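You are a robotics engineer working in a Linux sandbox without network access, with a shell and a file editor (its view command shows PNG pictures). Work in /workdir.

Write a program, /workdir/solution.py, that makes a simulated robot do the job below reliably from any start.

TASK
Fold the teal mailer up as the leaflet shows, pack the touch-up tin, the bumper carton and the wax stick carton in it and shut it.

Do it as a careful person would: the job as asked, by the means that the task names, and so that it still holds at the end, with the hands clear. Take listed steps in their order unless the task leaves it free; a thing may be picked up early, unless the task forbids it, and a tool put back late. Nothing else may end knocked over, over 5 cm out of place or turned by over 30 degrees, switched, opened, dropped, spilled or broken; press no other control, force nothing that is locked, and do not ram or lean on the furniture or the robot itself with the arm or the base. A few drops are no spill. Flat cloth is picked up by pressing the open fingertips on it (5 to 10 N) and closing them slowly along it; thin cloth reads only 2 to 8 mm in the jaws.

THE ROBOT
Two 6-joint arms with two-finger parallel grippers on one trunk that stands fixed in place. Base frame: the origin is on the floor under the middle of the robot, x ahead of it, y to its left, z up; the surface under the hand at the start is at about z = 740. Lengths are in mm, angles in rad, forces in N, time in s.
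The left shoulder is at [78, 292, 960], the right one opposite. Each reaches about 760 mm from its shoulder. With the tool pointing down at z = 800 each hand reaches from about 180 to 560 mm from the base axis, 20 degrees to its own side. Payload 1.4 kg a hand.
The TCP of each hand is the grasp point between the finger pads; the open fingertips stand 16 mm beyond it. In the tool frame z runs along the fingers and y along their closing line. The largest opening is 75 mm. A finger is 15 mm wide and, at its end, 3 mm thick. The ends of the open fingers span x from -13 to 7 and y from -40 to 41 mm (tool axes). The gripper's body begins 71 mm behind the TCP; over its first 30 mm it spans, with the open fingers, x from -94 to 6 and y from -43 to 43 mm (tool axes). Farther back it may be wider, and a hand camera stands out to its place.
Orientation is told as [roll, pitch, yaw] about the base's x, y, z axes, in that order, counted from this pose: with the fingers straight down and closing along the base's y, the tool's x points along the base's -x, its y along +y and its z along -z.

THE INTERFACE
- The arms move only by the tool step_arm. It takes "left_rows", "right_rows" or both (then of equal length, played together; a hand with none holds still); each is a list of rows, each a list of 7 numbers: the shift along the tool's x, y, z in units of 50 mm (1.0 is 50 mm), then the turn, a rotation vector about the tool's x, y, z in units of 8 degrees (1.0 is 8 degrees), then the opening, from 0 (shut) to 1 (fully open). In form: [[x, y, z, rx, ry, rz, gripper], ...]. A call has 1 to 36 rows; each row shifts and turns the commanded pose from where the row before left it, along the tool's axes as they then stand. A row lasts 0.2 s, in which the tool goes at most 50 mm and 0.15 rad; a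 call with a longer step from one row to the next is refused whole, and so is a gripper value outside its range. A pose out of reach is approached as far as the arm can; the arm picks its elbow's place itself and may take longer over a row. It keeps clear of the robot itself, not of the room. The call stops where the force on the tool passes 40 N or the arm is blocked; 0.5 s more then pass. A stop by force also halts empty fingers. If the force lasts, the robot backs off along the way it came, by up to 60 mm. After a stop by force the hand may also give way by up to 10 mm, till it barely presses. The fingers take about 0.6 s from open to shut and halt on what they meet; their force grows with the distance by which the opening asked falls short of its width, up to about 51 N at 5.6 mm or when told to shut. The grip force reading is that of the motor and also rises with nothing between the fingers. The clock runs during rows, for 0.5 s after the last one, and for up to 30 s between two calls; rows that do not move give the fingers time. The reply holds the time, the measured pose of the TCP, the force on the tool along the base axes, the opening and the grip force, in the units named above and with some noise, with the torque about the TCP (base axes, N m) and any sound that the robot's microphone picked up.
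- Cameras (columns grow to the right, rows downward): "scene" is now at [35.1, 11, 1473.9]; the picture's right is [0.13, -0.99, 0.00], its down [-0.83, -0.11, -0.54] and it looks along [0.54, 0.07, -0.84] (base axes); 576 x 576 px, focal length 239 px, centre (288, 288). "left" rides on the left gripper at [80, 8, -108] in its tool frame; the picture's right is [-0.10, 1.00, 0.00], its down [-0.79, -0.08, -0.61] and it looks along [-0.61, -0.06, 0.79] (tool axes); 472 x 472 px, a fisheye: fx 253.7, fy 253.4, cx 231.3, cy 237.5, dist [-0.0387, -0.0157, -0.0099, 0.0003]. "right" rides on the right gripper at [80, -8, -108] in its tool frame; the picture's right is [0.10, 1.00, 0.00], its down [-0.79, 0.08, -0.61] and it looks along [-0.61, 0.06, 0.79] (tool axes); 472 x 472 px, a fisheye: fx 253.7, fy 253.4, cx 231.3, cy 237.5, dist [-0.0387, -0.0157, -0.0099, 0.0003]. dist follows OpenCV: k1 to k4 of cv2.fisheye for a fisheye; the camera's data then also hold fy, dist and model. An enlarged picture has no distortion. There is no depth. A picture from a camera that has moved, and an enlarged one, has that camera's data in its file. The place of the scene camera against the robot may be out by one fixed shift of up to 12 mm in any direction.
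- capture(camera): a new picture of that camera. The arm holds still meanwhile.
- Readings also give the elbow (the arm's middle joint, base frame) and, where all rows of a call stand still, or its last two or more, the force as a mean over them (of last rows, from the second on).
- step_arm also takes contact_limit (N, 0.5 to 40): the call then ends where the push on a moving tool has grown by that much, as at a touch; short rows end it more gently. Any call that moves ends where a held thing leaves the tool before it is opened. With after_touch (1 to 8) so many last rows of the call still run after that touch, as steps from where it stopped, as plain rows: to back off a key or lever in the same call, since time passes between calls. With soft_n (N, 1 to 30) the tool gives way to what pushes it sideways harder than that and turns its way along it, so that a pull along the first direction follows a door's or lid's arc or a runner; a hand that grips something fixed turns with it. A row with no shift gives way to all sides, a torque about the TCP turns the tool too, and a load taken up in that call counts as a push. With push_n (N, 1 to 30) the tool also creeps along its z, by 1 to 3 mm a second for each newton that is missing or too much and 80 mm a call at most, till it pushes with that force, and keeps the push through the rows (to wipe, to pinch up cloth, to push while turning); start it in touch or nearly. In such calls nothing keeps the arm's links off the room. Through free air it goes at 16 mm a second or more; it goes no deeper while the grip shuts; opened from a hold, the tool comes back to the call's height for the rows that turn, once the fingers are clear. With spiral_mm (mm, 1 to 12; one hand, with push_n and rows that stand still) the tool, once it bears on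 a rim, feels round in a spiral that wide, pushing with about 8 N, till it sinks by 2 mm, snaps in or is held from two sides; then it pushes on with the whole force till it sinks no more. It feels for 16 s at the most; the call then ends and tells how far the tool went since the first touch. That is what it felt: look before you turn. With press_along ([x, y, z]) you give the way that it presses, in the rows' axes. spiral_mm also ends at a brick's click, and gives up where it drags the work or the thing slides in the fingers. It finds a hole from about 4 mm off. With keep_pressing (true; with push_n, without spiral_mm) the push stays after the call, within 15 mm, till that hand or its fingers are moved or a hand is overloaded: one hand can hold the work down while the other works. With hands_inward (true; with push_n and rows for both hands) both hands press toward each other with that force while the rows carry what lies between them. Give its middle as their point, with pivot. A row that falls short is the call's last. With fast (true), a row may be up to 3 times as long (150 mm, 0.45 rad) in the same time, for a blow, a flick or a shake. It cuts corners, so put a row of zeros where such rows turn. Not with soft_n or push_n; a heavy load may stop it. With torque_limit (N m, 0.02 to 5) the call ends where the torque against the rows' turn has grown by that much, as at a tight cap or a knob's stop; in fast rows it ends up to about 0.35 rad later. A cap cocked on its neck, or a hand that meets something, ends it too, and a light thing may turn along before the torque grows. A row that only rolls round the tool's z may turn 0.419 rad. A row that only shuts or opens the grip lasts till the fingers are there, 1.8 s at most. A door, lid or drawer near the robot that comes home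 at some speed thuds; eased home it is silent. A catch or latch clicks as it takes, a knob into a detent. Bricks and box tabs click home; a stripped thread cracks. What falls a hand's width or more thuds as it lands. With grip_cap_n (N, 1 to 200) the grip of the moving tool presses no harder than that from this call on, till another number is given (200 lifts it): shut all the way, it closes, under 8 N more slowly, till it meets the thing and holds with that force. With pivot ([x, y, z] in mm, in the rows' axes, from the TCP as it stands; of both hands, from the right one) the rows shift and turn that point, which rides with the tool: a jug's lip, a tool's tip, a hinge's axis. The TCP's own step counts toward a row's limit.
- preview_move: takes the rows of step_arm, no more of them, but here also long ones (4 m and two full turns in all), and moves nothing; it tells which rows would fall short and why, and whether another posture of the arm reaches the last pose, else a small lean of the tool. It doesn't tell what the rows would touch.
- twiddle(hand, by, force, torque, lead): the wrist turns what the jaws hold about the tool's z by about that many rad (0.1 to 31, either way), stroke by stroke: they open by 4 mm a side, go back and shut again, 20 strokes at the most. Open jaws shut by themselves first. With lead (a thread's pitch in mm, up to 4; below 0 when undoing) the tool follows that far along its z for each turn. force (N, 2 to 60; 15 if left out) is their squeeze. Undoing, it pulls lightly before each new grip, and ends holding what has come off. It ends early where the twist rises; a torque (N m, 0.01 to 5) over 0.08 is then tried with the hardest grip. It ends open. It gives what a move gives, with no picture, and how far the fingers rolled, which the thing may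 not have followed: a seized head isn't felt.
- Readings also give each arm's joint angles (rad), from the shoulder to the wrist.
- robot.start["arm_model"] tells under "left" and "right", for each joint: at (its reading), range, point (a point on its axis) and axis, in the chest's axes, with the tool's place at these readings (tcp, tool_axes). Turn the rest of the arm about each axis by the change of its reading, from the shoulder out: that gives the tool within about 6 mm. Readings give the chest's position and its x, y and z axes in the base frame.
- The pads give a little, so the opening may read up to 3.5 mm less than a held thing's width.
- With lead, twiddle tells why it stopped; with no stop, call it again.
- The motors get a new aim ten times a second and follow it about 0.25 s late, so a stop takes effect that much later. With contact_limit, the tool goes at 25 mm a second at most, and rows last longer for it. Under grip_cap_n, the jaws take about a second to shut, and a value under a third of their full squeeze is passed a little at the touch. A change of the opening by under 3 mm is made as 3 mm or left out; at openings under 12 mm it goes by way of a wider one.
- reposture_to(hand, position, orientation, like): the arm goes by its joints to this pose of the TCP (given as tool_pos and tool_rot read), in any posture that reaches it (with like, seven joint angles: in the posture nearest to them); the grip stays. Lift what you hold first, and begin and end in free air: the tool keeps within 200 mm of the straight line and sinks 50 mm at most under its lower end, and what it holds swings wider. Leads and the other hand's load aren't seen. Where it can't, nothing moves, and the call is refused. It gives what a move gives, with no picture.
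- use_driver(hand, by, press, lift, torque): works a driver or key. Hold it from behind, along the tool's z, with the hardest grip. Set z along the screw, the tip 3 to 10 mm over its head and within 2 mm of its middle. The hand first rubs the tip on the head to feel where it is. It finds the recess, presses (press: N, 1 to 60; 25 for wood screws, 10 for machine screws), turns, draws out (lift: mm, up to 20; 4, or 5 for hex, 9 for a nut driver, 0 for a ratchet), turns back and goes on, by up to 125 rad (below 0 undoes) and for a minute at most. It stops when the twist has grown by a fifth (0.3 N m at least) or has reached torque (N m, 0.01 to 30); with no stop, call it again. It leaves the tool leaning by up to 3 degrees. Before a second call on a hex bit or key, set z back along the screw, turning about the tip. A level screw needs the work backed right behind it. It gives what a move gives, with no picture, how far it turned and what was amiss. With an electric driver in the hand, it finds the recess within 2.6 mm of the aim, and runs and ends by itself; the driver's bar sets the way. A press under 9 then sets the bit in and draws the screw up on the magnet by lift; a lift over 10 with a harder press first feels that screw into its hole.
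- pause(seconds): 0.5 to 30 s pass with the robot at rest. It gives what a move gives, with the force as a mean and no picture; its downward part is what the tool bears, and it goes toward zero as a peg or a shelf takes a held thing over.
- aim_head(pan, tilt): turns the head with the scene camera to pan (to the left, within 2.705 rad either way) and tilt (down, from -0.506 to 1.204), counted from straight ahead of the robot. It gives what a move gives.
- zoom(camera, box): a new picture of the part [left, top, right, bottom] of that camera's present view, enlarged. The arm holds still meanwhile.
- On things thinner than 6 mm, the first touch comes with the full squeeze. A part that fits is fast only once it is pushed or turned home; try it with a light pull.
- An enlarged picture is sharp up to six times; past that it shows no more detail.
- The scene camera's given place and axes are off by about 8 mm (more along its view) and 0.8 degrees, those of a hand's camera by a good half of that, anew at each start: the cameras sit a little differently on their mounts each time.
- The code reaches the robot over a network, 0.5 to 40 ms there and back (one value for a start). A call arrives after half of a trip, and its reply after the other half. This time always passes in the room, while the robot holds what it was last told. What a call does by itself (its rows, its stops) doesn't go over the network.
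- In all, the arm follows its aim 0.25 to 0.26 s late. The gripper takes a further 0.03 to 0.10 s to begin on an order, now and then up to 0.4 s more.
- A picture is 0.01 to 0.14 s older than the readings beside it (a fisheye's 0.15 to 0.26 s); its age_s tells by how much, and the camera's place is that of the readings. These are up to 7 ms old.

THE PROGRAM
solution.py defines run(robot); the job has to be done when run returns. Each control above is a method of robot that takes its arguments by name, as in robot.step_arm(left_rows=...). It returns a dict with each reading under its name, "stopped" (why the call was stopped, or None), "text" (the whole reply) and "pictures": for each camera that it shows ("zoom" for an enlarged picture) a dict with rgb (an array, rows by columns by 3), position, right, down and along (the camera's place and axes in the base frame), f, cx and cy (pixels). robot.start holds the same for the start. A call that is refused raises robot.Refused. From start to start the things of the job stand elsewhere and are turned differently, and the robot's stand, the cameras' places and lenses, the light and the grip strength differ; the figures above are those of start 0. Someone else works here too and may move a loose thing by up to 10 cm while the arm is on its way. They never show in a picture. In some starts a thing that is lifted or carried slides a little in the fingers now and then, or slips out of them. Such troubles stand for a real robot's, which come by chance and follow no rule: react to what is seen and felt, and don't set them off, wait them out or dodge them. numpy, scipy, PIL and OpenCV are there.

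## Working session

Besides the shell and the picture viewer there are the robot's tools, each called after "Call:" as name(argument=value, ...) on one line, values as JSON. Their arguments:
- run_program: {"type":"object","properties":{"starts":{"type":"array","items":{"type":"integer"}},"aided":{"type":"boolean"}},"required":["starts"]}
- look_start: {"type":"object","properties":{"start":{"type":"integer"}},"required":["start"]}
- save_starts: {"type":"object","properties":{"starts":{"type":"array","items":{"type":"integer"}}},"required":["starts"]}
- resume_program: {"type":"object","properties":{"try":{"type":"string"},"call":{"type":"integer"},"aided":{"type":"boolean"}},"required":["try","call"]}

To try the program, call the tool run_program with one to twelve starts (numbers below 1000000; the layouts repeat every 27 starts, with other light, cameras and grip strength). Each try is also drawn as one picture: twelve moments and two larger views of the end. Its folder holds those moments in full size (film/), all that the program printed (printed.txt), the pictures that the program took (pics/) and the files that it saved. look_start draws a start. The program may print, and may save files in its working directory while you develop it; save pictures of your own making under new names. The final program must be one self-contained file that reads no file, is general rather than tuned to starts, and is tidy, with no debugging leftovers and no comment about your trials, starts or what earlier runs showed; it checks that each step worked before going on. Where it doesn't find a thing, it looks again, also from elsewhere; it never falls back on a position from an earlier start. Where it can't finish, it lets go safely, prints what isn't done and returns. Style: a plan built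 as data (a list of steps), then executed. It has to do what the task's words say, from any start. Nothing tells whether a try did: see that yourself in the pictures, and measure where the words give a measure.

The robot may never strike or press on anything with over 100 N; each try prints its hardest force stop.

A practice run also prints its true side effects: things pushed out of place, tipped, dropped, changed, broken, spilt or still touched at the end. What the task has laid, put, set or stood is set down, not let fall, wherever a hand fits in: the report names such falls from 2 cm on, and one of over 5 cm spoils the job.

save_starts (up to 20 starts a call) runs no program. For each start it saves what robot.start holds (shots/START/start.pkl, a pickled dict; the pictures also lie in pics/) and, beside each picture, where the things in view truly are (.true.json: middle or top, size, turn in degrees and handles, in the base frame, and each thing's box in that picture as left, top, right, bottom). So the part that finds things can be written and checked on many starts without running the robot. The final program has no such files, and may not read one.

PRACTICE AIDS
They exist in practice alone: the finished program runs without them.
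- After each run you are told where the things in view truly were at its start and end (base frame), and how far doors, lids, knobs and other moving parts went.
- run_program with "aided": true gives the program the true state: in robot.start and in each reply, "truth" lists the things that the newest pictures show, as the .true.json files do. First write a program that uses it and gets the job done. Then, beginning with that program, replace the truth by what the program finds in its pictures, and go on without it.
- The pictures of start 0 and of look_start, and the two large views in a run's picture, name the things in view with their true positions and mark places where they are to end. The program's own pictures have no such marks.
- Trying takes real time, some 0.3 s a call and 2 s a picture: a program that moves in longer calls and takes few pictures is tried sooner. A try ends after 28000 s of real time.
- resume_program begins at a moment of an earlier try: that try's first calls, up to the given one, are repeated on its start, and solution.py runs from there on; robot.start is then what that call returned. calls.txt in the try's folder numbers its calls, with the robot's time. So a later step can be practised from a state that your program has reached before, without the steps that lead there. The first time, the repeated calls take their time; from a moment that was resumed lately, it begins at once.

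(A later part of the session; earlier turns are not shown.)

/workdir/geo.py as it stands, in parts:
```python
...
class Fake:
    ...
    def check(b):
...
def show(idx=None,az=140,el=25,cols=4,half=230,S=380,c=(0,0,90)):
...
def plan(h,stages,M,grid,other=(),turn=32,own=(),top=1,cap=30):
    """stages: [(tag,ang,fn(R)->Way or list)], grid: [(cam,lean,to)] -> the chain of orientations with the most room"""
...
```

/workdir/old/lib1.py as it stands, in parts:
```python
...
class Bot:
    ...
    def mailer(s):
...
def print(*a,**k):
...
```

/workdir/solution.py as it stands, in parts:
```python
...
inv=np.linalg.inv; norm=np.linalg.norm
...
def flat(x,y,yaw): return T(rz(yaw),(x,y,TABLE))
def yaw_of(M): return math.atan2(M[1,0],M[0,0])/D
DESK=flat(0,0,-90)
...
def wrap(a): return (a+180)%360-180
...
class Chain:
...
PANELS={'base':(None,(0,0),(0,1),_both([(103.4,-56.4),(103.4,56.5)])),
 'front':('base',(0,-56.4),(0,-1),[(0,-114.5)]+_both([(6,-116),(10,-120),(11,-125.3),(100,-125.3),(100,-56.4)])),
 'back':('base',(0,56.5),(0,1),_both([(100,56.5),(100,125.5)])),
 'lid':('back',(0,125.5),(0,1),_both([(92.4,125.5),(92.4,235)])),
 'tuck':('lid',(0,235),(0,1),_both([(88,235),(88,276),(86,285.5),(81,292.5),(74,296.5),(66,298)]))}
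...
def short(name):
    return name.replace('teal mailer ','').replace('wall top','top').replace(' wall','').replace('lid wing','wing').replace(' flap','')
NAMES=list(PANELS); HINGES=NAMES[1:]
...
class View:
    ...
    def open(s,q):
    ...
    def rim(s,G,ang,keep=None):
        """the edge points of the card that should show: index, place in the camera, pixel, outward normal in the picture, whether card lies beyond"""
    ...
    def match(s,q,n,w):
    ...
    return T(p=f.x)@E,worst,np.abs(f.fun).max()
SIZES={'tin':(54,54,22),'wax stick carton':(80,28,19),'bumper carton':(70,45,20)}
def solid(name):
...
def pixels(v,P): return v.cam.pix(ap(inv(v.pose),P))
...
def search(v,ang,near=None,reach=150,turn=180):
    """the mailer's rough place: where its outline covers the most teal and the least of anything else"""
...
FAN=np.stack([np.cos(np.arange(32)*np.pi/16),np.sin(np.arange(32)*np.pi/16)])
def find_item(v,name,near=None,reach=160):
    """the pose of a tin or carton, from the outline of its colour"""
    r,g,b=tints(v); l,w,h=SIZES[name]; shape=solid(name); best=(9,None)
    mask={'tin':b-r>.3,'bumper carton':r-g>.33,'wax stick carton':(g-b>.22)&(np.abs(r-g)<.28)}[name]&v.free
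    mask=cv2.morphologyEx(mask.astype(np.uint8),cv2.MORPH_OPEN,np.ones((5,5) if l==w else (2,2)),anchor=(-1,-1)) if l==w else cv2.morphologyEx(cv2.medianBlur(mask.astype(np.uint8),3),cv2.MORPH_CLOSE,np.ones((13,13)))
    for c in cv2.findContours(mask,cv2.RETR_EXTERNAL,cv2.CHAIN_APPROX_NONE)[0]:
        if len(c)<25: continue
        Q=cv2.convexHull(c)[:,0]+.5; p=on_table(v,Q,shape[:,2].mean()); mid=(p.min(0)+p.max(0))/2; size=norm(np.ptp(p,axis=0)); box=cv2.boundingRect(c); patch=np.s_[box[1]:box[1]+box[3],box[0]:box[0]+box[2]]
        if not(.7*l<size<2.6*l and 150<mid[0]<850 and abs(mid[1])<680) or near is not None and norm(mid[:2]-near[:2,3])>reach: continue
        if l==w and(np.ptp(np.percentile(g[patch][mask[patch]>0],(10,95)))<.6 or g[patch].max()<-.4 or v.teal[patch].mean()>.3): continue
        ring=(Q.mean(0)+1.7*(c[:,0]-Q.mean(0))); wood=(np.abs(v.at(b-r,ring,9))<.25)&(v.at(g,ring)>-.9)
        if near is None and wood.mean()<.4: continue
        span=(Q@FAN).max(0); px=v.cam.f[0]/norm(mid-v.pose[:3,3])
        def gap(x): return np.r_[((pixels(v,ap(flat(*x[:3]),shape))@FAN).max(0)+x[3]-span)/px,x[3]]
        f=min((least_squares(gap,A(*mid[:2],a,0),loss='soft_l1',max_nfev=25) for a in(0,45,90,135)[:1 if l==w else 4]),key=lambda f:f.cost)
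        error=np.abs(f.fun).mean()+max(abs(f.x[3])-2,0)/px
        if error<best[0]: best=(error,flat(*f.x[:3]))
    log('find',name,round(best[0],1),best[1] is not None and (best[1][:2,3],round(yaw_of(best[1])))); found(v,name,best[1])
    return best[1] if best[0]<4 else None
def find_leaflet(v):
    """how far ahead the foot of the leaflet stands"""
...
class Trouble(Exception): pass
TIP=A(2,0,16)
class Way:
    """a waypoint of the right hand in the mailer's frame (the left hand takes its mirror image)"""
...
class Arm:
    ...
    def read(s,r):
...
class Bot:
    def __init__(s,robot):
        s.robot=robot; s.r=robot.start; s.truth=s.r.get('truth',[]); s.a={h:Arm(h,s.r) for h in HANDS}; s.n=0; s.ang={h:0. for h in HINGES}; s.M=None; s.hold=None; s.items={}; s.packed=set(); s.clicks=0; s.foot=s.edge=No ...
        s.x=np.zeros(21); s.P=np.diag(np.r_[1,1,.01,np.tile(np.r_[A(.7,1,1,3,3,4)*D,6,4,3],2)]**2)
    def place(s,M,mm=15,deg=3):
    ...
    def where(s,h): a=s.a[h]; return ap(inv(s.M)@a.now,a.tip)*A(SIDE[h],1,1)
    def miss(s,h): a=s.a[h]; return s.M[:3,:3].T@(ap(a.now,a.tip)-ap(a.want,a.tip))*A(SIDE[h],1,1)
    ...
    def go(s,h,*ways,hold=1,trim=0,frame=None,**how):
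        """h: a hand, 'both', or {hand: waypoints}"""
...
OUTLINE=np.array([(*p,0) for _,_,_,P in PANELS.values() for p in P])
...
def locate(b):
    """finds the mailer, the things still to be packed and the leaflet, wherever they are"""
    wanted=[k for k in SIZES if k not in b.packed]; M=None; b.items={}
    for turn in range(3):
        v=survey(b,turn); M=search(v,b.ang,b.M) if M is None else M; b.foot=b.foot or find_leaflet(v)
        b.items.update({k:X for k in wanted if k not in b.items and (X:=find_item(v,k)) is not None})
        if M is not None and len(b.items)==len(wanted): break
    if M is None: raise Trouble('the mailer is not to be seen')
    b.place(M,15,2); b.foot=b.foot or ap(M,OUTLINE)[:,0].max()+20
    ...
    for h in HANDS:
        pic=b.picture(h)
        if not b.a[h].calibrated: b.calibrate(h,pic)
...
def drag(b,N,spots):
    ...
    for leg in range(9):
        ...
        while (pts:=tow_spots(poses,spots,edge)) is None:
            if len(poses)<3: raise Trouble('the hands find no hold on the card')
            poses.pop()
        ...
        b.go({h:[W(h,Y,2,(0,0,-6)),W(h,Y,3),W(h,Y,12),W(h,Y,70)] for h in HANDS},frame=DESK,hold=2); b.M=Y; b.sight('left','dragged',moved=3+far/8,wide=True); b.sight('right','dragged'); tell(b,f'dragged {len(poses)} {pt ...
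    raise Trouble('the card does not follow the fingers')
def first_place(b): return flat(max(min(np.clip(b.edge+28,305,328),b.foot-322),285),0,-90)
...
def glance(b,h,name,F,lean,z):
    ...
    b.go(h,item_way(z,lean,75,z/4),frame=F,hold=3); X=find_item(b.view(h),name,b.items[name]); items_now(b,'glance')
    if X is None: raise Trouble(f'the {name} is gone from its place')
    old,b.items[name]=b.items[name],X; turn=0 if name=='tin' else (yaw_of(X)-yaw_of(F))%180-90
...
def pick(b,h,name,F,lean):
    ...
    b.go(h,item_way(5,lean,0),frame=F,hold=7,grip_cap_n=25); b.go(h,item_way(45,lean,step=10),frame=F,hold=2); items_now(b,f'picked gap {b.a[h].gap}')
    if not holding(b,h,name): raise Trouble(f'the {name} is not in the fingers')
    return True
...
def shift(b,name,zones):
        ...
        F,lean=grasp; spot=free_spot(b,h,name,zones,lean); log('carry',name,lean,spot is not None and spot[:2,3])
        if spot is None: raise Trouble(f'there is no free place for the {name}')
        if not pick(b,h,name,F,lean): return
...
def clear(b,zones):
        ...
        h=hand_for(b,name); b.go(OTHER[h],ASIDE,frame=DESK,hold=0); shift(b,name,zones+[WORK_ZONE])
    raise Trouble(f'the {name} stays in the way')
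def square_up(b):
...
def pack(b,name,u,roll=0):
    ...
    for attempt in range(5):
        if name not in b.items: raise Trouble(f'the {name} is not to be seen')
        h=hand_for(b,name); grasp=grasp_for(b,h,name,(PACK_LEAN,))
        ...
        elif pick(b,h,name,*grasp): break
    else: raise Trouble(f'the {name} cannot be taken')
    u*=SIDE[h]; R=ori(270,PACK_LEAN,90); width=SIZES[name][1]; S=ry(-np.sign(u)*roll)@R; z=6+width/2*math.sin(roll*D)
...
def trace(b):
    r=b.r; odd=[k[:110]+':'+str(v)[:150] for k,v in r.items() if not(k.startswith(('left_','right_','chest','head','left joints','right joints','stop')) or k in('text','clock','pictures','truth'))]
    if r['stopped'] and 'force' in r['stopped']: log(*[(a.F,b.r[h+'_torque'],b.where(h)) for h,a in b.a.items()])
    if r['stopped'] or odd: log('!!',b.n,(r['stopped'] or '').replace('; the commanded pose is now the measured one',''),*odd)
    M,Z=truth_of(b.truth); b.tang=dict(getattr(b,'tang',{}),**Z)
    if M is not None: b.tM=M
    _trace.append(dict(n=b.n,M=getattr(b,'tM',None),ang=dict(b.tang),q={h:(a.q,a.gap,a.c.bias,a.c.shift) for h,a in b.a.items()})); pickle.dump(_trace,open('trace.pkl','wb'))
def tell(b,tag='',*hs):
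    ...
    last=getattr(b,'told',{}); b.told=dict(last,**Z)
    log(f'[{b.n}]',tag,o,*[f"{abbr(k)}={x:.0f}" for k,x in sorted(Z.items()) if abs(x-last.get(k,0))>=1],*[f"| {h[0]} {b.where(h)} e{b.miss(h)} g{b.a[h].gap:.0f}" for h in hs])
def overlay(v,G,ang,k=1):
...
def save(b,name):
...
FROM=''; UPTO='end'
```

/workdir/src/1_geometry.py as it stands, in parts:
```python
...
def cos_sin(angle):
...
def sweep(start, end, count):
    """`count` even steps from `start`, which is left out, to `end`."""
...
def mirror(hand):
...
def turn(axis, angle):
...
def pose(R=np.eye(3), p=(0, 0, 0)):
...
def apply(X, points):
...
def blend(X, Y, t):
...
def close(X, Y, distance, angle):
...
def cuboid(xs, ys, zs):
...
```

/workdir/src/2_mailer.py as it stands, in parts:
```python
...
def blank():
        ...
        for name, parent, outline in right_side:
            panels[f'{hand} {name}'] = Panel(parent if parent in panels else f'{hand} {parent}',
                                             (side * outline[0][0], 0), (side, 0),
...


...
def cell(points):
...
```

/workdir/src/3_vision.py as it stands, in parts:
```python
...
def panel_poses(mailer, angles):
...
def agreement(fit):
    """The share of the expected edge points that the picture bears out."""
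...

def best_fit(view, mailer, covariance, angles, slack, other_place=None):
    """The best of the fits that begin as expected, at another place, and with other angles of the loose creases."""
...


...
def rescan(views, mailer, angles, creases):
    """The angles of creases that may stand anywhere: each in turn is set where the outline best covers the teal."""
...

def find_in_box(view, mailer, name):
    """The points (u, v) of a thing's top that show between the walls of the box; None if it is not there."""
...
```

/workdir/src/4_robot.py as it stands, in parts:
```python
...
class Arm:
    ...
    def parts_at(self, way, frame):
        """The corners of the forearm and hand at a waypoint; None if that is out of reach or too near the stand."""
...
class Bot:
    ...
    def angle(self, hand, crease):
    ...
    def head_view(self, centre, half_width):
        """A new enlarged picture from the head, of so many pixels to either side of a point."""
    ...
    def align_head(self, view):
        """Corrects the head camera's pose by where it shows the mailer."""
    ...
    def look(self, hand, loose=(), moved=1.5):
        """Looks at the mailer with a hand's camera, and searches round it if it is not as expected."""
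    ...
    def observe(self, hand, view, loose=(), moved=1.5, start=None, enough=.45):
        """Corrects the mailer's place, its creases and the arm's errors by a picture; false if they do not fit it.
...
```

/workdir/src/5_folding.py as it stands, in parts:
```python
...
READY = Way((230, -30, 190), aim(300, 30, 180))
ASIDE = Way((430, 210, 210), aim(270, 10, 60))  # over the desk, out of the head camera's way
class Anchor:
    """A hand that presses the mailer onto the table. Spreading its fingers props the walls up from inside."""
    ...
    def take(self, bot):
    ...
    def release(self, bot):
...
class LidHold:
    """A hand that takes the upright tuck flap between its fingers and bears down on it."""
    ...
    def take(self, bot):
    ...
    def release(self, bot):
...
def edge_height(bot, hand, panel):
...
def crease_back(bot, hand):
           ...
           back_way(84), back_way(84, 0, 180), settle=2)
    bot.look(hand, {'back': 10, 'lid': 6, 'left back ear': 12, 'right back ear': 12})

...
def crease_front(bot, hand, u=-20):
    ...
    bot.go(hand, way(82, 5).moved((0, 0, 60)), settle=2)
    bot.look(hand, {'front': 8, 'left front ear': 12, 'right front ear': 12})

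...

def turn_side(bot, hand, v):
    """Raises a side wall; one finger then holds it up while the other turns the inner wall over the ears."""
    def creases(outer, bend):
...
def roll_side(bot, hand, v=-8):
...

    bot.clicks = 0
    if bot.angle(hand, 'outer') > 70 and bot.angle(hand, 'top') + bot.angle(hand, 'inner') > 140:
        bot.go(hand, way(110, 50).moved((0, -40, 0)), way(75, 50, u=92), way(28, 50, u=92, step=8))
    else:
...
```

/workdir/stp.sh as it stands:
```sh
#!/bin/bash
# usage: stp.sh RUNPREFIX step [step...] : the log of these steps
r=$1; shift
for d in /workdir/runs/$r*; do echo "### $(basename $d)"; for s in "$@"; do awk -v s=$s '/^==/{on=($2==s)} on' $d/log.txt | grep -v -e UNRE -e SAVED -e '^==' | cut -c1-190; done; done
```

```bash
cd /workdir && grep -h -e holding -e pinched runs/094*/log.txt | sed 's/.*] \([a-z]*\) .*] g/\1 g/' | sort | uniq -c; cd src && python3 - <<'E'
s=open('5_folding.py').read()
s=s.replace("""    bot.clicks = 0
    if bot.angle(hand, 'outer')""","""    if bot.angle(hand, 'outer')""").replace("""    else:
        turn_side(bot, hand, v)""","""    else:
        bot.clicks = 0
        turn_side(bot, hand, v)""")
open('5_folding.py','w').write(s)
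E
cat > 6_things.py <<'E'
# ---- Looking over the table ----

def survey(bot, attempt):
    """Looks over the table from the head; each further attempt holds the arms elsewhere and turns the head."""
    bot.go('both', (ASIDE, Way((330, 300, 330), aim(270, 45, 90)))[attempt % 2], frame=DESK, settle=3)
    if attempt:
        bot.take(bot.robot.aim_head(pan=(0, -.3, .3)[attempt % 3], tilt=1))
    return bot.head_view(vec(450, 0, TABLE), 220 if attempt else 190)


def loose_creases(bot):
    """The creases that no latched side wall holds fast."""
    fast = ['front', 'back'] * bool(bot.latched)
    fast += [f'{hand} {name}' for hand in bot.latched for name in ('outer', 'top', 'inner', 'front ear', 'back ear')]
    return [name for name in CREASES if name not in fast]


def locate_mailer(bot, disturbed):
    """Finds the mailer from the head and then from both hands; gives the head's view."""
    for attempt in range(3):
        head = survey(bot, attempt)
        rough = search(head, bot.angles, bot.mailer, 200)
        if rough is None:
            continue
        bot.place(bot.mailer if bot.mailer is not None and close(bot.mailer, rough, 30, 8) else rough)
        x, y = np.clip(bot.mailer[0, 3] - 70, 260, 380), bot.mailer[1, 3]
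        bot.move({hand: [Way((max(200 - SIDE[hand] * y, 140), x, 180), aim(320, 8, 140), OPEN)] for hand in HANDS},
                 frame=DESK, settle=3)
        views = {hand: bot.view(hand) for hand in HANDS}
        loose = dict.fromkeys(loose_creases(bot) if disturbed else (), 6)
        bot.angles = rescan([head, *views.values()], bot.mailer, bot.angles, list(loose))
        if all([bot.observe(hand, view, loose, start=search(view, bot.angles, bot.mailer, 80, 15))
                for hand, view in views.items()]):
            for hand in HANDS:
                bot.observe(hand, bot.view(hand))
            bot.align_head(head)
            return head
    raise Trouble('the mailer is not to be seen')


def locate(bot, disturbed=False):
    """Finds the mailer, the leaflet and the things, wherever they are."""
    view = locate_mailer(bot, disturbed)
    if bot.near_limit is None:
        reach = apply(bot.mailer, OUTLINE)[:, 0]
        bot.near_limit, bot.far_limit = reach.min(), max(find_leaflet(view) or 0, reach.max() + 10)
    bot.items, bot.packed = {}, set()
    if len(bot.latched) == 2:
        look_into_box(bot)
    for attempt in range(1, 4):
        missing = SIZES.keys() - bot.packed - bot.items.keys()
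        bot.items.update({name: X for name in missing if (X := find_item(view, name)) is not None})
        if missing <= bot.items.keys():
            break
        view = survey(bot, attempt)


# ---- Sliding the blank ----

SHOULDER = {hand: vec(60, -300 * SIDE[hand]) for hand in HANDS}
SIDE_SPOTS = [(u, v) for u in (200, 220) for v in (-25, 0, 25)]
FLAT_SPOTS = ([(u, v) for u in (40, 85, 130, 160, 200, 225) for v in (-30, 0, 30)] + [(120, 185), (125, 90), (125, -85)] +
              [(u, v) for u in (30, 70) for v in (-95, 90, 150, 200, 260)])
WELL_ON_CARD = cv2.erode(AREAS.max(0), np.ones((17, 17))) > 0


def lies_flat(bot):
    return bot.angles['back'] < 8 and bot.angles['front'] < 8


def route(bot, goal):
    """The poses through which the blank slides to a goal without touching the leaflet."""
    start = bot.mailer
    count = math.ceil(max(norm(goal[:2, 3] - start[:2, 3]) / 20, abs(wrap(yaw_of(goal) - yaw_of(start))) / 5, 2))
    poses = [blend(start, goal, t) for t in np.linspace(0, 1, count + 1)]
    for X in poses[1:-1] if lies_flat(bot) else ():
        X[0, 3] -= max(apply(X, OUTLINE)[:, 0].max() - bot.far_limit + 10, 0)
    return poses


def drag_spots(bot, poses):
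    """Two points of the card on which the hands can bear all along the way, even if they slip; None if there are none."""
    spots = np.array([(u * side, v, 0) for side in (1, -1) for u, v in (FLAT_SPOTS if lies_flat(bot) else SIDE_SPOTS)])
    tracks = np.array([apply(X, spots) for X in poses])
    slipped = spots + .3 * (tracks[-1] - tracks[0]) @ poses[-1][:3, :3]
    usable = WELL_ON_CARD[cell(slipped)] & (tracks[..., 0] > np.clip(bot.near_limit + 10, 270, 315)).all(0)
    cost = {}
    for hand in HANDS:
        reach = norm(tracks[..., :2] - SHOULDER[hand], axis=2)
        cost[hand] = np.where(usable & ((reach > 230) & (reach < 460)).all(0),
                              norm(tracks[..., :2] - (370, -150 * SIDE[hand]), axis=2).max(0), np.inf)
    apart = (tracks[:, :, None, 1] - tracks[:, None, :, 1]).min(0) > 260
    total = np.where(apart, cost['left'][:, None] + cost['right'], np.inf)
    return dict(zip(HANDS, spots[list(np.unravel_index(total.argmin(), total.shape))])) if total.min() < np.inf else None


def drag(bot, poses, spots):
    """Two fingertips bear on the card and slide it through some poses."""
    def point(hand, X):
        return apply(inv(DESK) @ X, spots[hand]) * mirror(hand)

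    def way(hand, X, height, force=(0, 0, 0), step=25):
        return Way(point(hand, X) + (0, 0, height), aim(315), 0, force, step=step)

    def pull(hand, X, Y):
        shift = point(hand, Y) - point(hand, X)
        return 2.5 * shift / max(norm(shift), 2) + press

    def move(path, settle=2):
        bot.move({hand: path(hand) for hand in HANDS}, frame=DESK, settle=settle)

    press, end = vec(0, 0, -6), poses[-1]
    move(lambda h: [way(h, bot.mailer, 70), way(h, bot.mailer, 35)])
    for hand in HANDS:
        bot.look(hand)
    move(lambda h: [way(h, bot.mailer, 8, step=10), way(h, bot.mailer, 2, press, 3)], settle=1)
    move(lambda h: [way(h, Y, 2, pull(h, X, Y), 8) for X, Y in itertools.pairwise(poses)])
    forces = {hand: pull(hand, *poses[-2:]) for hand in HANDS}
    for _ in range(4):
        lag = {hand: -bot.miss(hand, DESK) * (1, 1, 0) for hand in HANDS}
        if max(map(norm, lag.values())) < 3.5:
            break
        forces = {hand: np.clip(forces[hand] + .15 * lag[hand], -6, 6) for hand in HANDS}
        move(lambda h: [way(h, end, 2, forces[h])])
    move(lambda h: [way(h, end, 2, press), way(h, end, 3), way(h, end, 12), way(h, end, 70)])
    bot.mailer, view = end, bot.view('left')
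    travel = np.mean([norm(point(hand, end) - point(hand, poses[0])) for hand in HANDS])
    bot.observe('left', view, moved=3 + travel / 8, start=search(view, bot.angles, end, 80, 15))
    bot.look('right')


def slide_to(bot, goal):
    """Brings the blank to a place, in short hauls."""
    bot.site = goal
    for haul in range(16):
        if close(bot.mailer, goal, 7 + haul / 2, 2 + haul / 4):
            return
        poses = route(bot, goal)[:7]
        while (spots := drag_spots(bot, poses)) is None:
            if len(poses) < 3:
                raise Trouble('the hands find no hold on the card')
            poses.pop()
        drag(bot, poses, spots)
    raise Trouble('the card does not follow the fingers')


# ---- Moving the tin and the cartons ----

WORK_ZONE = np.array([(x, y * side) for side in (1, -1) for x, y in ((150, 385), (440, 385), (560, 215), (640, 110))])
Grasp = namedtuple('Grasp', 'hand name frame lean')
PACK_LEAN = 31


def intrusion(point, zones):
    """How far a thing at this point comes into the room round any of the zones."""
    hulls = [cv2.convexHull(zone[:, :2].astype(np.float32)) for zone in zones]
    return max([cv2.pointPolygonTest(hull, (float(point[0]), float(point[1])), True) + 60 for hull in hulls] + [0])


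def hand_for(bot, name):
    return 'left' if bot.items[name][1, 3] > (-60 if name == 'tin' else 60) else 'right'


def bearing(hand, point):
    return math.atan2(*(point[:2] - SHOULDER[hand])[::-1]) / DEG


def facing(point, azimuth):
    """A frame on the table whose v axis has this azimuth."""
    return flat(*point[:2], azimuth - 90)


def item_way(height, lean, gap=None, back=0, camera=270, **more):
    """A hand over the thing at a frame's origin, leaning along the frame's v axis."""
    return Way((0, 4 - back, height), aim(camera, lean, 90), gap, **more)


def fits(bot, hand, frame, lean, height=5, camera=270):
    """Whether a hand can come down at a frame, clear of the robot and of the standing mailer."""
    for z in (height, 75):
        corners = bot.arms[hand].parts_at(item_way(z, lean, back=z / 4, camera=camera), frame)
        if corners is None or not lies_flat(bot) and (
                np.abs(apply(inv(bot.mailer), corners) - (0, 20, 150)) < (175, 100, 180)).all(1).any():
            return False
    return True


def grasp_for(bot, name, leans=(30, 15, 0, 42, -15)):
    """A way to take a thing by its width, or None."""
    hand, X = hand_for(bot, name), bot.items[name]
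    radial = bearing(hand, X[:2, 3])
    turns = (0, 25, -25, 50, -50) if name == 'tin' else sorted(wrap(yaw_of(X) - radial + vec(0, 180)), key=abs)
    grasps = (Grasp(hand, name, facing(X[:2, 3], radial + t), lean) for lean in leans for t in turns if abs(t) < 105)
    return next((grasp for grasp in grasps if fits(bot, hand, grasp.frame, grasp.lean)), None)


def glance(bot, hand, name, frame, way):
    """Looks at a thing from over the place where it was last seen; false if it has moved from there."""
    bot.go(hand, way, frame=frame, settle=3)
    before, found = bot.items[name], find_item(bot.view(hand), name, bot.items[name])
    if found is None:
        raise Trouble(f'the {name} is gone from its place')
    bot.items[name] = found
    return norm(found[:2, 3] - before[:2, 3]) < 35


def check_grip(bot):
    hand, name, _, _ = bot.carried
    if not 12 < bot.arms[hand].gap < SIZES[name][1] + 6:
        bot.carried = None
        raise Trouble(f'the {name} is not in the fingers')


def pick(bot, grasp):
    """Takes a thing and lifts it a little; false if it does not lie as the grasp supposes."""
    hand, name, frame, lean = grasp
    bot.go(hand, item_way(130, lean, OPEN, 50), frame=frame, settle=0)
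    for height in (75, 38):
        stayed = glance(bot, hand, name, frame, item_way(height, lean, OPEN, height / 4))
        twist = 0 if name == 'tin' else (yaw_of(bot.items[name]) - yaw_of(frame)) % 180 - 90
        if not stayed or abs(twist) > 20:
            return False
        frame = flat(*bot.items[name][:2, 3], yaw_of(frame) + twist)
    bot.go(hand, item_way(30, lean, min(SIZES[name][1] + 26, OPEN), step=10), item_way(5, lean, step=8),
           frame=frame, settle=2, trim=1)
    bot.go(hand, item_way(5, lean, 0), frame=frame, settle=7, grip_cap_n=25)
    bot.carried = grasp._replace(frame=frame)
    bot.go(hand, item_way(45, lean, step=10), frame=frame, settle=2)
    check_grip(bot)
    return True


def set_down(bot, frame):
    """Sets the carried thing on the table."""
    hand, name, _, lean = bot.carried
    bot.go(hand, item_way(45, lean, step=18), frame=frame, settle=0)
    check_grip(bot)
    bot.go(hand, item_way(4, lean, step=6), frame=frame, settle=2)
    bot.go(hand, item_way(4, lean, min(SIZES[name][1] + 20, OPEN)), frame=frame, settle=3, grip_cap_n=200)
    bot.carried, bot.items[name] = None, frame @ pose(turn('z', 90))
    bot.go(hand, item_way(40, lean, back=10, step=12), frame=frame, settle=0)


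def free_spot(bot, hand, name, zones, lean, towed=False):
    """The nearest place on the table that is out of the way and within reach."""
    start, others = bot.items[name][:2, 3], [X[:2, 3] for other, X in bot.items.items() if other != name]
    zones = zones + [apply(bot.mailer, OUTLINE)]

    def cost(spot):
        room = min([norm(start + (spot - start) * t - other) * (1 if t == 1 else 1.4 if towed else 9)
                    for other in others for t in sweep(0, 1, 4)], default=999)
        stretch = max(norm(spot - SHOULDER[hand]) - (460 if towed else 520), 0)
        return norm(spot - start) + 20 * intrusion(spot, zones) + 40 * max(110 - room, 0) + (25 if towed else 3) * stretch

    spots = [vec(x, -SIDE[hand] * y) for x in range(370, int(min(bot.far_limit - 65, 600)), 20) for y in range(260, 461, 20)]
    for spot in sorted(spots, key=cost):
        if fits(bot, hand, frame := facing(spot, bearing(hand, spot)), lean):
            return frame
    raise Trouble(f'there is no free place for the {name}')


def rub(bot, hand, top, start, end, ways):
    """A fingertip comes down on a thing of height `top` and slides it from one frame to another.

    `ways` gives the hand's waypoint at the start and at the end, for a height and further options.
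    """
    first, last = ways
    shift = end[:3, 3] - start[:3, 3]
    pull = 2 * shift / max(norm(shift), 1) + (0, 0, -6)
    bot.go(hand, first(top + 15), first(top + 5, step=5), first(top, force=(0, 0, -6), step=2), frame=start, settle=2)
    bot.go(hand, first(top, force=pull @ start[:3, :3] * mirror(hand)), frame=start, settle=0)
    bot.go(hand, last(top, force=pull @ end[:3, :3] * mirror(hand), step=10), last(top + 1), last(top + 25), frame=end)


def tow(bot, hand, name, zones):
    """Draws a thing that is too far off for a grasp nearer, under a fingertip. The camera stands aside to clear the table."""
    def leaning(angle):
        return lambda height, back=4, **more: item_way(height, angle, 0, back, camera=0, **more)

    top, azimuth = SIZES[name][2], bearing(hand, bot.items[name][:2, 3])
    frame, spot = facing(bot.items[name][:2, 3], azimuth), free_spot(bot, hand, name, zones, 30, towed=True)
    far = leaning(next((a for a in (30, 40, 48) if fits(bot, hand, frame, a, top, camera=0)), 55))
    bot.go(hand, far(130, 80), frame=frame, settle=0)
    for height in (75, 45):
        glance(bot, hand, name, frame, far(height, height / 4))
        frame = facing(bot.items[name][:2, 3], azimuth)
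    rub(bot, hand, top, frame, spot, (far, leaning(30)))
    bot.items[name] = spot @ inv(frame) @ bot.items[name]
    return spot


def put_aside(bot, name, zones):
    """Moves a thing to a free place outside the zones."""
    hand, grasp = hand_for(bot, name), grasp_for(bot, name)
    if grasp is None:
        spot, lean = tow(bot, hand, name, zones), 30
    else:
        spot, lean = free_spot(bot, hand, name, zones, grasp.lean), grasp.lean
        if not pick(bot, grasp):
            return
        set_down(bot, spot)
    glance(bot, hand, name, spot, item_way(75, lean, OPEN, 19))
    bot.go(hand, item_way(130, lean, back=50), frame=spot, settle=0)


def clear(bot, zones, fetch=False):
    """Moves whatever lies in the zones out of them and, with `fetch`, brings near what is out of reach."""
    for moves in range(9):
        depth = {name: intrusion(X[:2, 3], zones) for name, X in bot.items.items()}
        names = [name for name in depth if depth[name] > 15 or fetch and grasp_for(bot, name) is None]
        if not names:
            return locate(bot) if moves else None
        name = max(names, key=depth.get)
        bot.go(OTHER[hand_for(bot, name)], ASIDE, frame=DESK, settle=0)
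        put_aside(bot, name, zones + [WORK_ZONE])
    raise Trouble(f'the {name} stays in the way')


def square_up(bot):
    """Lays the flat blank square to the robot, between the table's edge and the leaflet, and clears the room round it."""
    goal = flat(max(min(np.clip(bot.near_limit + 28, 305, 328), bot.far_limit - 322), 285), 0, -90)
    clear(bot, [apply(X, OUTLINE) for X in route(bot, goal)[1:]])
    slide_to(bot, goal)
    clear(bot, [WORK_ZONE], fetch=True)


def make_space(bot):
    """Slides the blank away from the robot, now that its lid is off the table."""
    slide_to(bot, flat(np.clip(bot.far_limit - 215, 392, 400), 0, -90))


# ---- Packing ----

BERTHS = {'tin': (-51, 12), 'wax stick carton': (63, 12), 'bumper carton': (12, 0)}  # u in the box, and the hand's roll


def look_into_box(bot):
    """Notes which things lie in the box, and gives the points of them that show."""
    view = bot.head_view(apply(bot.mailer, (0, 0, 40)), 60)
    bot.align_head(view)
    found = {name: points for name in SIZES if (points := find_in_box(view, bot.mailer, name)) is not None}
    if bot.angles['lid'] < 15:
        bot.packed = set(found)
    return found


def put_in(bot, name):
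    """Sets a thing down on the floor of the box; the hand rolls away from the nearer side wall."""
    for _ in range(5):
        if name not in bot.items:
            raise Trouble(f'the {name} is not to be seen')
        grasp = grasp_for(bot, name, (PACK_LEAN,))
        if grasp is None:
            put_aside(bot, name, [])
        elif pick(bot, grasp):
            break
    else:
        raise Trouble(f'the {name} cannot be taken')
    hand, width = grasp.hand, SIZES[name][1]
    u, roll = BERTHS[name][0] * SIDE[hand], BERTHS[name][1]
    level = aim(270, PACK_LEAN, 90)
    R, (c, s) = turn('y', -np.sign(u) * roll) @ level, cos_sin(roll)

    def way(height, gap=None, step=25):
        return Way((u - np.sign(u) * height * s / c, 7, 6 + width / 2 * s + height), R, gap, step=step)

    bot.go(hand, Way((215, -20, 45), level, step=18), settle=0)
    check_grip(bot)
    bot.go(hand, Way((190, -20, 100), level), Way((.7 * u, 0, 100), R, step=18), settle=3)
    check_grip(bot)
    bot.look(hand)
    bot.go(hand, way(80), way(28, step=10), trim=1)
    bot.go(hand, way(0, step=6), settle=2)
    bot.go(hand, way(0, width + 9), settle=3, grip_cap_n=200)
    bot.carried = None
    del bot.items[name]
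    bot.go(hand, way(30, step=10), way(90), READY, settle=2)


def pack(bot, name):
    """Puts a thing into the box and sees that it leaves room along the side walls for the lid's wings."""
    if name not in bot.packed:
        put_in(bot, name)
    for _ in range(3):
        points = look_into_box(bot).get(name)
        if points is None:
            raise Trouble(f'the {name} is not in the box')
        excess = max(points[:, 0].max() - 84, 0) + min(points[:, 0].min() + 84, 0)
        if abs(excess) < 4:
            return
        hand, (u, v) = 'right' if excess > 0 else 'left', points.mean(0)
        start, end = (bot.mailer @ pose(p=(x, v, 0)) for x in (u, u - excess - 4 * np.sign(excess)))

        def way(height, **more):
            return Way((0, 0, height), turn('y', -12) @ aim(270, PACK_LEAN, 90), 0, **more)

        bot.go(hand, way(110), frame=start)
        rub(bot, hand, SIZES[name][2] + 2 * HALF_CARD, start, end, (way, way))
        bot.go(hand, way(110), frame=end)
        bot.go(hand, READY)


E
cat > 7_plan.py <<'E'
# ---- The plan ----

Step = namedtuple('Step', 'stage name hold work done')


def bent(least, *creases):
    return lambda bot: all(bot.angles[name] >= least for name in creases)


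def pressed(wall):
    """A wall that has been pressed hard enough stands nearly upright, and the table has bent its ears back."""
    return lambda bot: bot.angles[wall] >= 60 and bot.angles[f'right {wall} ear'] < -30


def edge_up(hand, panel, least):
    return lambda bot: edge_height(bot, hand, panel) >= least


def at_site(bot):
    return close(bot.mailer, bot.site, 25, 8)


def either(*checks):
    return lambda bot: any(check(bot) for check in checks)


def side_steps(hand, hold):
    stage = f'{hand} side'
    return [Step(stage, f'lift the {hand} side off the table', hold, (lift_edge, hand, 'inner', 14, 55, 24),
                 edge_up(hand, 'inner', 13)),
            Step(stage, f'roll the {hand} side wall and latch it', hold, (roll_side, hand), lambda bot: hand in bot.latched)]


ON_WING = Anchor('left', (105, 186), aim(270, 15, 90), 50)
ON_BASE = Anchor('left', (60, 0), aim(0, 27, 134), 0)
ON_FRONT = Anchor('left', (10, -72), aim(0, 24, 158), 0, force=20, approach=110)
ON_SIDE = Anchor('left', (210, 0), aim(270), 50)
ON_SIDE_HARD = Anchor('left', (174, 2), aim(0, 35, 180), 44, force=26, approach=110)
BETWEEN_WALLS = {hand: Anchor(hand, (50, 0), aim(0, 26, 180), 30, spread=OPEN) for hand in HANDS}
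IN_BOX = {hand: Anchor(hand, (u, -18), aim(0, 17, 172), 0, approach=110) for hand, u in (('left', 55), ('right', 60))}
ON_TUCK = {hand: LidHold(hand) for hand in HANDS}
LIFT_LEFT, ROLL_LEFT = side_steps('left', IN_BOX['right'])

PLAN = [
    Step('blank', 'find the mailer and the things', None, (locate,), lambda bot: bot.near_limit is not None),
    Step('blank', 'lay the blank square', None, (square_up,), lambda bot: bot.site is not None and at_site(bot)),
    Step('blank', 'lift a wing off the table', ON_WING, (lift_edge, 'right', 'wing', 20, 50), edge_up('right', 'wing', 19)),
    Step('blank', 'raise the back wall', ON_BASE, (raise_back, 'right'), bent(35, 'back')),
    Step('walls', 'slide the blank forward', None, (make_space,), at_site),
    Step('walls', 'raise the front wall', ON_FRONT, (raise_front, 'right'), bent(15, 'front')),
    Step('walls', 'crease the back wall', ON_SIDE, (crease_back, 'right'), pressed('back')),
    Step('walls', 'lean the lid back', ON_SIDE, (push_wing, 'right', 25, {'back': 72, 'wing': 20}),
         lambda bot: bot.angles['back'] < 88),
    Step('walls', 'crease the front wall', ON_SIDE_HARD, (crease_front, 'right'), pressed('front')),
    *[Step('left side', f'fold the {hand} {ear} in', BETWEEN_WALLS[OTHER[hand]], (fold_flap, hand, ear),
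           bent(70, f'{hand} {ear}')) for hand in ('right', 'left') for ear in ('back ear', 'front ear')],
    LIFT_LEFT,
    Step('left side', 'stand the back wall upright', IN_BOX['right'], (straighten, 'left', 'back', 89), bent(82, 'back')),
    Step('left side', 'stand the front wall upright', IN_BOX['right'], (straighten, 'left', 'front', 90), bent(82, 'front')),
    ROLL_LEFT,
    Step('right side', 'push the right wing out of the way', IN_BOX['left'],
         (push_wing, 'right', 45, {'wing': -32, 'lid': -6}), lambda bot: bot.angles['right wing'] < 15),
    *side_steps('right', IN_BOX['left']),
    Step('packing', 'find the things', None, (locate,), lambda bot: len(bot.items) + len(bot.packed) == len(SIZES)),
    *[Step('packing', f'pack the {name}', None, (pack, name), lambda bot, name=name: name in bot.packed) for name in BERTHS],
    *[Step('lid', f'fold the {hand} wing in', ON_TUCK[OTHER[hand]], (fold_flap, hand, 'wing'), bent(75, f'{hand} wing'))
      for hand in HANDS],
    Step('lid', 'bend the tuck flap', ON_TUCK['left'], (bend_tuck, 'left'), bent(30, 'tuck')),
    Step('lid', 'shut the lid', ON_TUCK['left'], (shut_lid, 'right'), bent(86, 'lid')),
]
TRIES = 4


def change_hold(bot, hold):
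    """Ends the present hold, brings both hands to their sides of the mailer and takes the new hold."""
    if bot.hold:
        bot.go(OTHER[bot.hold.hand], READY, settle=0)
        bot.hold.release(bot)
    if bot.site is not None and at_site(bot):
        bot.go('both', READY, settle=0)
    bot.hold = hold
    if hold:
        hold.take(bot)


def perform(bot, step):
    if step.hold is not bot.hold or step.hold is None:
        change_hold(bot, step.hold)
    work, *arguments = step.work
    work(bot, *arguments)
    if not step.done(bot):
        raise Trouble('it does not look right')


def withdraw(bot, hand):
    """Opens a pinch, and draws a hand that is low back along its fingers."""
    arm = bot.arms[hand]
    tip = inv(DESK) @ arm.now @ pose(p=TIP)
    at, R = tip[:3, 3] * mirror(hand), mirror(hand)[:, None] * tip[:3, :3] * (1, SIDE[hand], 1)
    if arm.opening == 0 and arm.gap > .5 and not (bot.carried and bot.carried.hand == hand):
        bot.go(hand, Way(at, R, min(arm.gap + 16, OPEN)), frame=DESK, settle=3, grip_cap_n=200)
    if at[2] < 260:
        bot.go(hand, Way(at - 40 * R[:, 2], R, step=8), Way(at - 110 * R[:, 2], R, step=15), frame=DESK)


def let_go(bot):
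    """Frees both hands, the holding one last, and sets what is carried back where it came from."""
    holder, bot.hold = bot.hold and bot.hold.hand, None
    for hand in sorted(HANDS, key=lambda h: h == holder):
        with contextlib.suppress(Trouble, bot.robot.Refused):
            withdraw(bot, hand)
    if bot.carried:
        with contextlib.suppress(Trouble, bot.robot.Refused):
            bot.go(bot.carried.hand, item_way(130, bot.carried.lean), frame=bot.carried.frame)
            set_down(bot, bot.carried.frame)
            withdraw(bot, hand)
    for hand in HANDS:
        with contextlib.suppress(Trouble, bot.robot.Refused):
            bot.go(hand, ASIDE, frame=DESK)


def recover(bot):
    """Lets go, looks at everything afresh and restores the room to work in."""
    let_go(bot)
    locate(bot, disturbed=bot.site is not None)
    if bot.site is not None and not bot.latched and not lies_flat(bot):
        clear(bot, [WORK_ZONE])
        if not at_site(bot) and all(edge_height(bot, hand, 'inner') < 30 for hand in HANDS):
            slide_to(bot, bot.site)


def execute(bot, plan):
    """Works through the plan and gives the steps that are left undone.

    After trouble it goes back to the beginning of that stage, and passes over the steps whose checks still hold.
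    """
    index, reached, failures, troubled = 0, -1, Counter(), False
    while index < len(plan):
        step = plan[index]
        try:
            if troubled:
                recover(bot)
                index, troubled = next(i for i, other in enumerate(plan) if other.stage == step.stage), False
                continue
            if index > reached or not step.done(bot):
                reached = max(reached, index)
                perform(bot, step)
            index += 1
        except (Trouble, bot.robot.Refused) as trouble:
            print(f'Trouble in the step "{step.name}": {trouble}.')
            failures[step.name] += 1
            troubled = True
            if failures[step.name] == TRIES:
                return plan[index:]
    return []


def run(robot):
    bot = Bot(robot)
    try:
        undone = execute(bot, PLAN)
    finally:
        let_go(bot)
    print('Not done: ' + '; '.join(step.name for step in undone) + '.' if undone else 'The mailer is packed and shut.')
E
cd /workdir && cat > dev.py <<'E'


# ======== development wrapper ========
import sys, pickle, traceback
from PIL import Image
np.set_printoptions(precision=1,suppress=True,linewidth=170,legacy='1.25')
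_log=open('log.txt','w'); _trace=[]; DEV=dict(n=0,truth=[],tang={},told={},tM=None,f=0)
def log(*a): _log.write(' '.join(str(x) for x in a)+'\n'); _log.flush()
def abbr(k): return ''.join(w[0] for w in k.split()) if ' ' in k else k
def short(name): return name.replace('teal mailer ','').replace('wall top','top').replace(' wall','').replace('lid wing','wing').replace(' flap','')
class Spy:
    def __init__(s,r): s._r=r; s.start=r.start; s.Refused=r.Refused; s.note(r.start)
    def note(s,r):
        DEV['r']=r; t=DEV['truth']=r.get('truth',DEV['truth']); DEV['tang'].update({short(x['name']):x['now'] for x in t if 'now' in x})
        for x in t:
            if x['name']=='teal mailer': DEV['tM']=flat(*x['centre'][:2],x['yaw']); DEV['tilt']=x.get('tilt')
            if x['name'][:3] in('tou','bum','wax'): DEV['tang'][x['name'][:3]]=f"{[int(c) for c in x['centre']]}{x['yaw']:.0f}"+(f"t{x['tilt']}" if x.get('tilt') else '')
    def __getattr__(s,k):
        def call(**a):
            r=getattr(s._r,k)(**a); DEV['n']+=1; s.note(r)
            odd=[k[:60]+':'+str(v)[:110] for k,v in r.items() if not(k.startswith(('left_','right_','chest','head','left joints','right joints','stop')) or k in('text','clock','pictures','truth'))]
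            if r.get('stopped') or odd: log('!!',DEV['n'],(r.get('stopped') or '').replace('; the commanded pose is now the measured one','')[:110],*odd)
            return r
        return call
def caller():
    f=sys._getframe(2)
    while f.f_code.co_name in('go','braced','move','firmly','<lambda>','look','<listcomp>','_w'): f=f.f_back
    return f'{f.f_code.co_name}:{f.f_lineno-f.f_code.co_firstlineno}'
def news():
    Z,last=DEV['tang'],DEV['told']; o=[]; M=DEV['tM']
    if M is not None: Z['m']=f"{M[:2,3].astype(int).tolist()}{yaw_of(M):.0f}"+(f"t{DEV['tilt']}" if DEV.get('tilt') else '')
    for k,x in sorted(Z.items()):
        if (x!=last.get(k)) if isinstance(x,str) else abs(x-last.get(k,0))>=1: o.append(f'{k}{x}'.replace(' ','') if isinstance(x,str) else f'{abbr(k)}={x:.0f}'); last[k]=x
    return ' '.join(o)
def wrapped(owner,name):
    def deco(new):
        old=getattr(owner,name) if owner else globals()[name]
        def _w(*a,**k): return new(old,*a,**k)
        setattr(owner,name,_w) if owner else globals().__setitem__(name,_w)
    return deco
@wrapped(Bot,'move')
def _(old,b,paths,**k):
    who=caller()
    try: old(b,paths,**k)
    finally:
        hs=[h for h in paths if len(paths)==1 or not b.hold or h!=b.hold.hand]; F=b.mailer if b.mailer is not None and k.get('frame') is None else DESK
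        log(f"[{DEV['n']}]",who,news(),*[f"| {h[0]} {np.round(apply(inv(F)@b.arms[h].now,b.arms[h].tip)*mirror(h)).astype(int).tolist()} e{np.round(b.miss(h,F)).astype(int).tolist()} g{b.arms[h].gap:.0f}".replace(', ',',') for h in hs])
        _trace.append(dict(n=DEV['n'],M=DEV['tM'] if DEV['tM'] is not None else b.mailer,ang={k:x for k,x in (DEV['tang'] or b.angles).items() if k in PANELS},q={h:(a.q,a.gap,a.chain.bias,a.chain.shift) for h,a in b.arms.items()}))
@wrapped(None,'best_fit')
def _(old,*a): DEV['fit']=old(*a); return DEV['fit']
def overlay(v,G,ang):
    im=(255*(v.rgb/255)**.75).astype(np.uint8); im[~v.free]=im[~v.free]*.8; r=v.rim(panel_poses(G,ang)); d,ok=v.match(r.pixels,r.normals,3)
    for p,g,o in zip(r.pixels,ok&(abs(d)<1.3),v.usable(r.pixels)):
        if o: cv2.circle(im,tuple(p.astype(int)),1,(255,255,0) if g else (255,0,0),-1)
    return im
@wrapped(Bot,'observe')
def _(old,b,h,v,*a,**k):
    who=caller(); before=b.where(h); M=b.mailer; ang=dict(b.angles); ok=old(b,h,v,*a,**k); f=DEV['fit']; n=DEV['n']
    im=overlay(v,f.pose,f.angles); cv2.putText(im,f'{n} {h[0]} {who}',(3,16),0,.55,(255,255,255),1); Image.fromarray(im).save(f'v{n:03d}.jpg',quality=88)
    log(f'[{n}] see',h[0],who,f.matched.total(),round(agreement(f),2),'' if ok else 'REJECTED',b.where(h)-before,*([f"{abbr(c)}:{b.angles[c]:.0f}/{x:.0f}" for c,x in DEV['tang'].items() if c in PANELS and abs(b.angles[c]-x)>3] if DEV['tang'] else [f"{abbr(c)}~{x:.0f}" for c,x in b.angles.items() if abs(ang[c]-x)>2]))
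    return ok
@wrapped(None,'find_item')
def _(old,v,name,near=None):
    X=old(v,name,near); im=v.rgb.copy(); l,w,h=SIZES[name]; DEV['f']+=1
    if X is not None: cv2.polylines(im,[cv2.convexHull(v.pixels(apply(X,cuboid((-l/2,l/2),(-w/2,w/2),(0,h)))).astype(np.int32))],True,(0,255,0))
    Image.fromarray(im).save(f"f{DEV['n']:03d}{name[0]}.jpg",quality=92); log(f"[{DEV['n']}] find",name[:3],X is not None and (X[:2,3],round(yaw_of(X))),DEV['tang'].get(name[:3].replace('tin','tou'),'')); return X
@wrapped(None,'find_in_box')
def _(old,v,M,name):
    P=old(v,M,name); Image.fromarray(v.rgb).save(f"f{DEV['n']:03d}.jpg",quality=92); log(f"[{DEV['n']}] inbox",name[:3],P is not None and (len(P),P.min(0),P.max(0))); return P
@wrapped(None,'rescan')
def _(old,views,M,ang,cs):
    r=old(views,M,ang,cs)
    if cs: log('rescan',*[f"{abbr(c)}:{ang[c]:.0f}>{r[c]:.0f}/{DEV['tang'].get(c,np.nan):.0f}" for c in cs if abs(r[c]-ang[c])>2 or abs(r[c]-DEV['tang'].get(c,r[c]))>4])
    return r
@wrapped(None,'recover')
def _(old,b): log('RECOVER'); old(b); log('recovered',*[f"{abbr(c)}:{b.angles[c]:.0f}/{x:.0f}" for c,x in DEV['tang'].items() if c in PANELS and abs(b.angles[c]-x)>4])
HOLDS=[s.hold for s in PLAN]
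class Done(Exception): pass
@wrapped(None,'perform')
def _(old,b,step):
    i=PLAN.index(step); log('==',i,step.name)
    try: old(b,step)
    except Trouble as e: log('TROUBLE',i,e); raise
    finally: pickle.dump(_trace,open('trace.pkl','wb'))
    if i in SHAKE: SHAKE.remove(i); raise Trouble('shake')
    d=dict(vars(b),robot=None,hold=b.hold and HOLDS.index(b.hold),arms={h:dict(vars(a),chain=vars(a.chain),motors=vars(a.motors)) for h,a in b.arms.items()})
    pickle.dump((d,DEV['n'],DEV['tang']),open(f'{i}.ck','wb')); log('SAVED',i,DEV['n'])
    if i==UPTO: raise Done()
def load(robot,path):
    b=Bot.__new__(Bot); d,DEV['n'],DEV['tang']=pickle.load(open(path,'rb')); vars(b).update(d); b.robot=robot; b.arms={}; b.hold=None if d['hold'] is None else HOLDS[d['hold']]
    for h,v in d['arms'].items():
        a=b.arms[h]=Arm.__new__(Arm); vars(a).update(v)
        for k in('chain','motors'): c=Chain.__new__(Chain); vars(c).update(v[k]); setattr(a,k,c)
    return b
@wrapped(None,'run')
def _(old,robot):
    robot=Spy(robot)
    try:
        b=load(robot,FROM) if FROM else Bot(robot); first=int(FROM.split('/')[-1][:-3])+1 if FROM else 0
        undone=execute(b,PLAN[first:]); let_go(b)
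        log('FINAL','UNDONE '+undone[0].name if undone else 'ok',f"lid~{b.angles['lid']:.0f}",*[f'{abbr(k)}={x:.0f}' for k,x in sorted(DEV['tang'].items()) if k.split()[-1] in('lid','tuck','wing','top')])
    except Done: pass
    except Exception: log('CRASH',traceback.format_exc()[-900:])
E
cat > go.sh <<'E'
#!/bin/bash
# usage: go.sh FROMSTEP|- UPTO [run-prefix] [shake list] : builds solution.py to go on after step number FROMSTEP, prints try and call; go.sh final
cd /workdir; f=""; cat src/*.py > solution.py; [ "$1" = final ] && exit
if [ "$1" != "-" ]; then f=$(ls /workdir/runs/$3*/$1.ck | tail -1); d=$(dirname $f); echo $(basename $d) $(grep "SAVED $1 " $d/log.txt | tail -1); fi
cat dev.py >> solution.py; echo "FROM='$f'; UPTO=$2; SHAKE=[$4]" >> solution.py
E
cat > sum.sh <<'E'
#!/bin/bash
# usage: sum.sh RUN [tail]
for d in /workdir/runs/$1*; do echo "### $(basename $d): $(grep -E '^(==|!!|TROU|FINAL|CRASH)' $d/log.txt | grep -v -e 'held thing left' -e 'heard:click' | awk '/^==/{last=$2;next}{printf "[%s] %s; ",last,substr($0,1,130)}END{print "last:",last}')"; [ "${2:-0}" != 0 ] && tail -$2 $d/log.txt | cut -c1-200; done; true
E
sed -i 's/ -e UNRE//; s/-e .^==.//' stp.sh; ./go.sh - 99; python3 -m pyflakes solution.py 2>/dev/null | head; cd /tmp && python3 -c "
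exec(open('/workdir/solution.py').read())
for i,s in enumerate(PLAN): print(i,s.name,end='; ')
b=Bot(type('R',(),dict(start=pickle.load(open('/workdir/shots/0/start.pkl','rb'))))); print([(a.calibrated,a.mount[:3,3]) for a in b.arms.values()])
"; grep mount /workdir/runs/093_start0/log.txt
```

```text
      4 holding g2
      2 pinched g2
      8 pinched g3
0 find the mailer and the things; 1 lay the blank square; 2 lift a wing off the table; 3 raise the back wall; 4 slide the blank forward; 5 raise the front wall; 6 crease the back wall; 7 lean the lid back; 8 crease the front wall; 9 fold the right back ear in; 10 fold the right front ear in; 11 fold the left back ear in; 12 fold the left front ear in; 13 lift the left side off the table; 14 stand the back wall upright; 15 stand the front wall upright; 16 roll the left side wall and latch it; 17 push the right wing out of the way; 18 lift the right side off the table; 19 roll the right side wall and latch it; 20 find the things; 21 pack the tin; 22 pack the wax stick carton; 23 pack the bumper carton; 24 fold the left wing in; 25 fold the right wing in; 26 bend the tuck flap; 27 shut the lid; [(True, array([  77.2,    7. , -106.9])), (True, array([  77.1,   -7.1, -105.4]))]
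mount left [  77.2    7.  -106.9] 0.53 0.9
mount right [  77.1   -7.1 -105.4] 0.52 0.4
```

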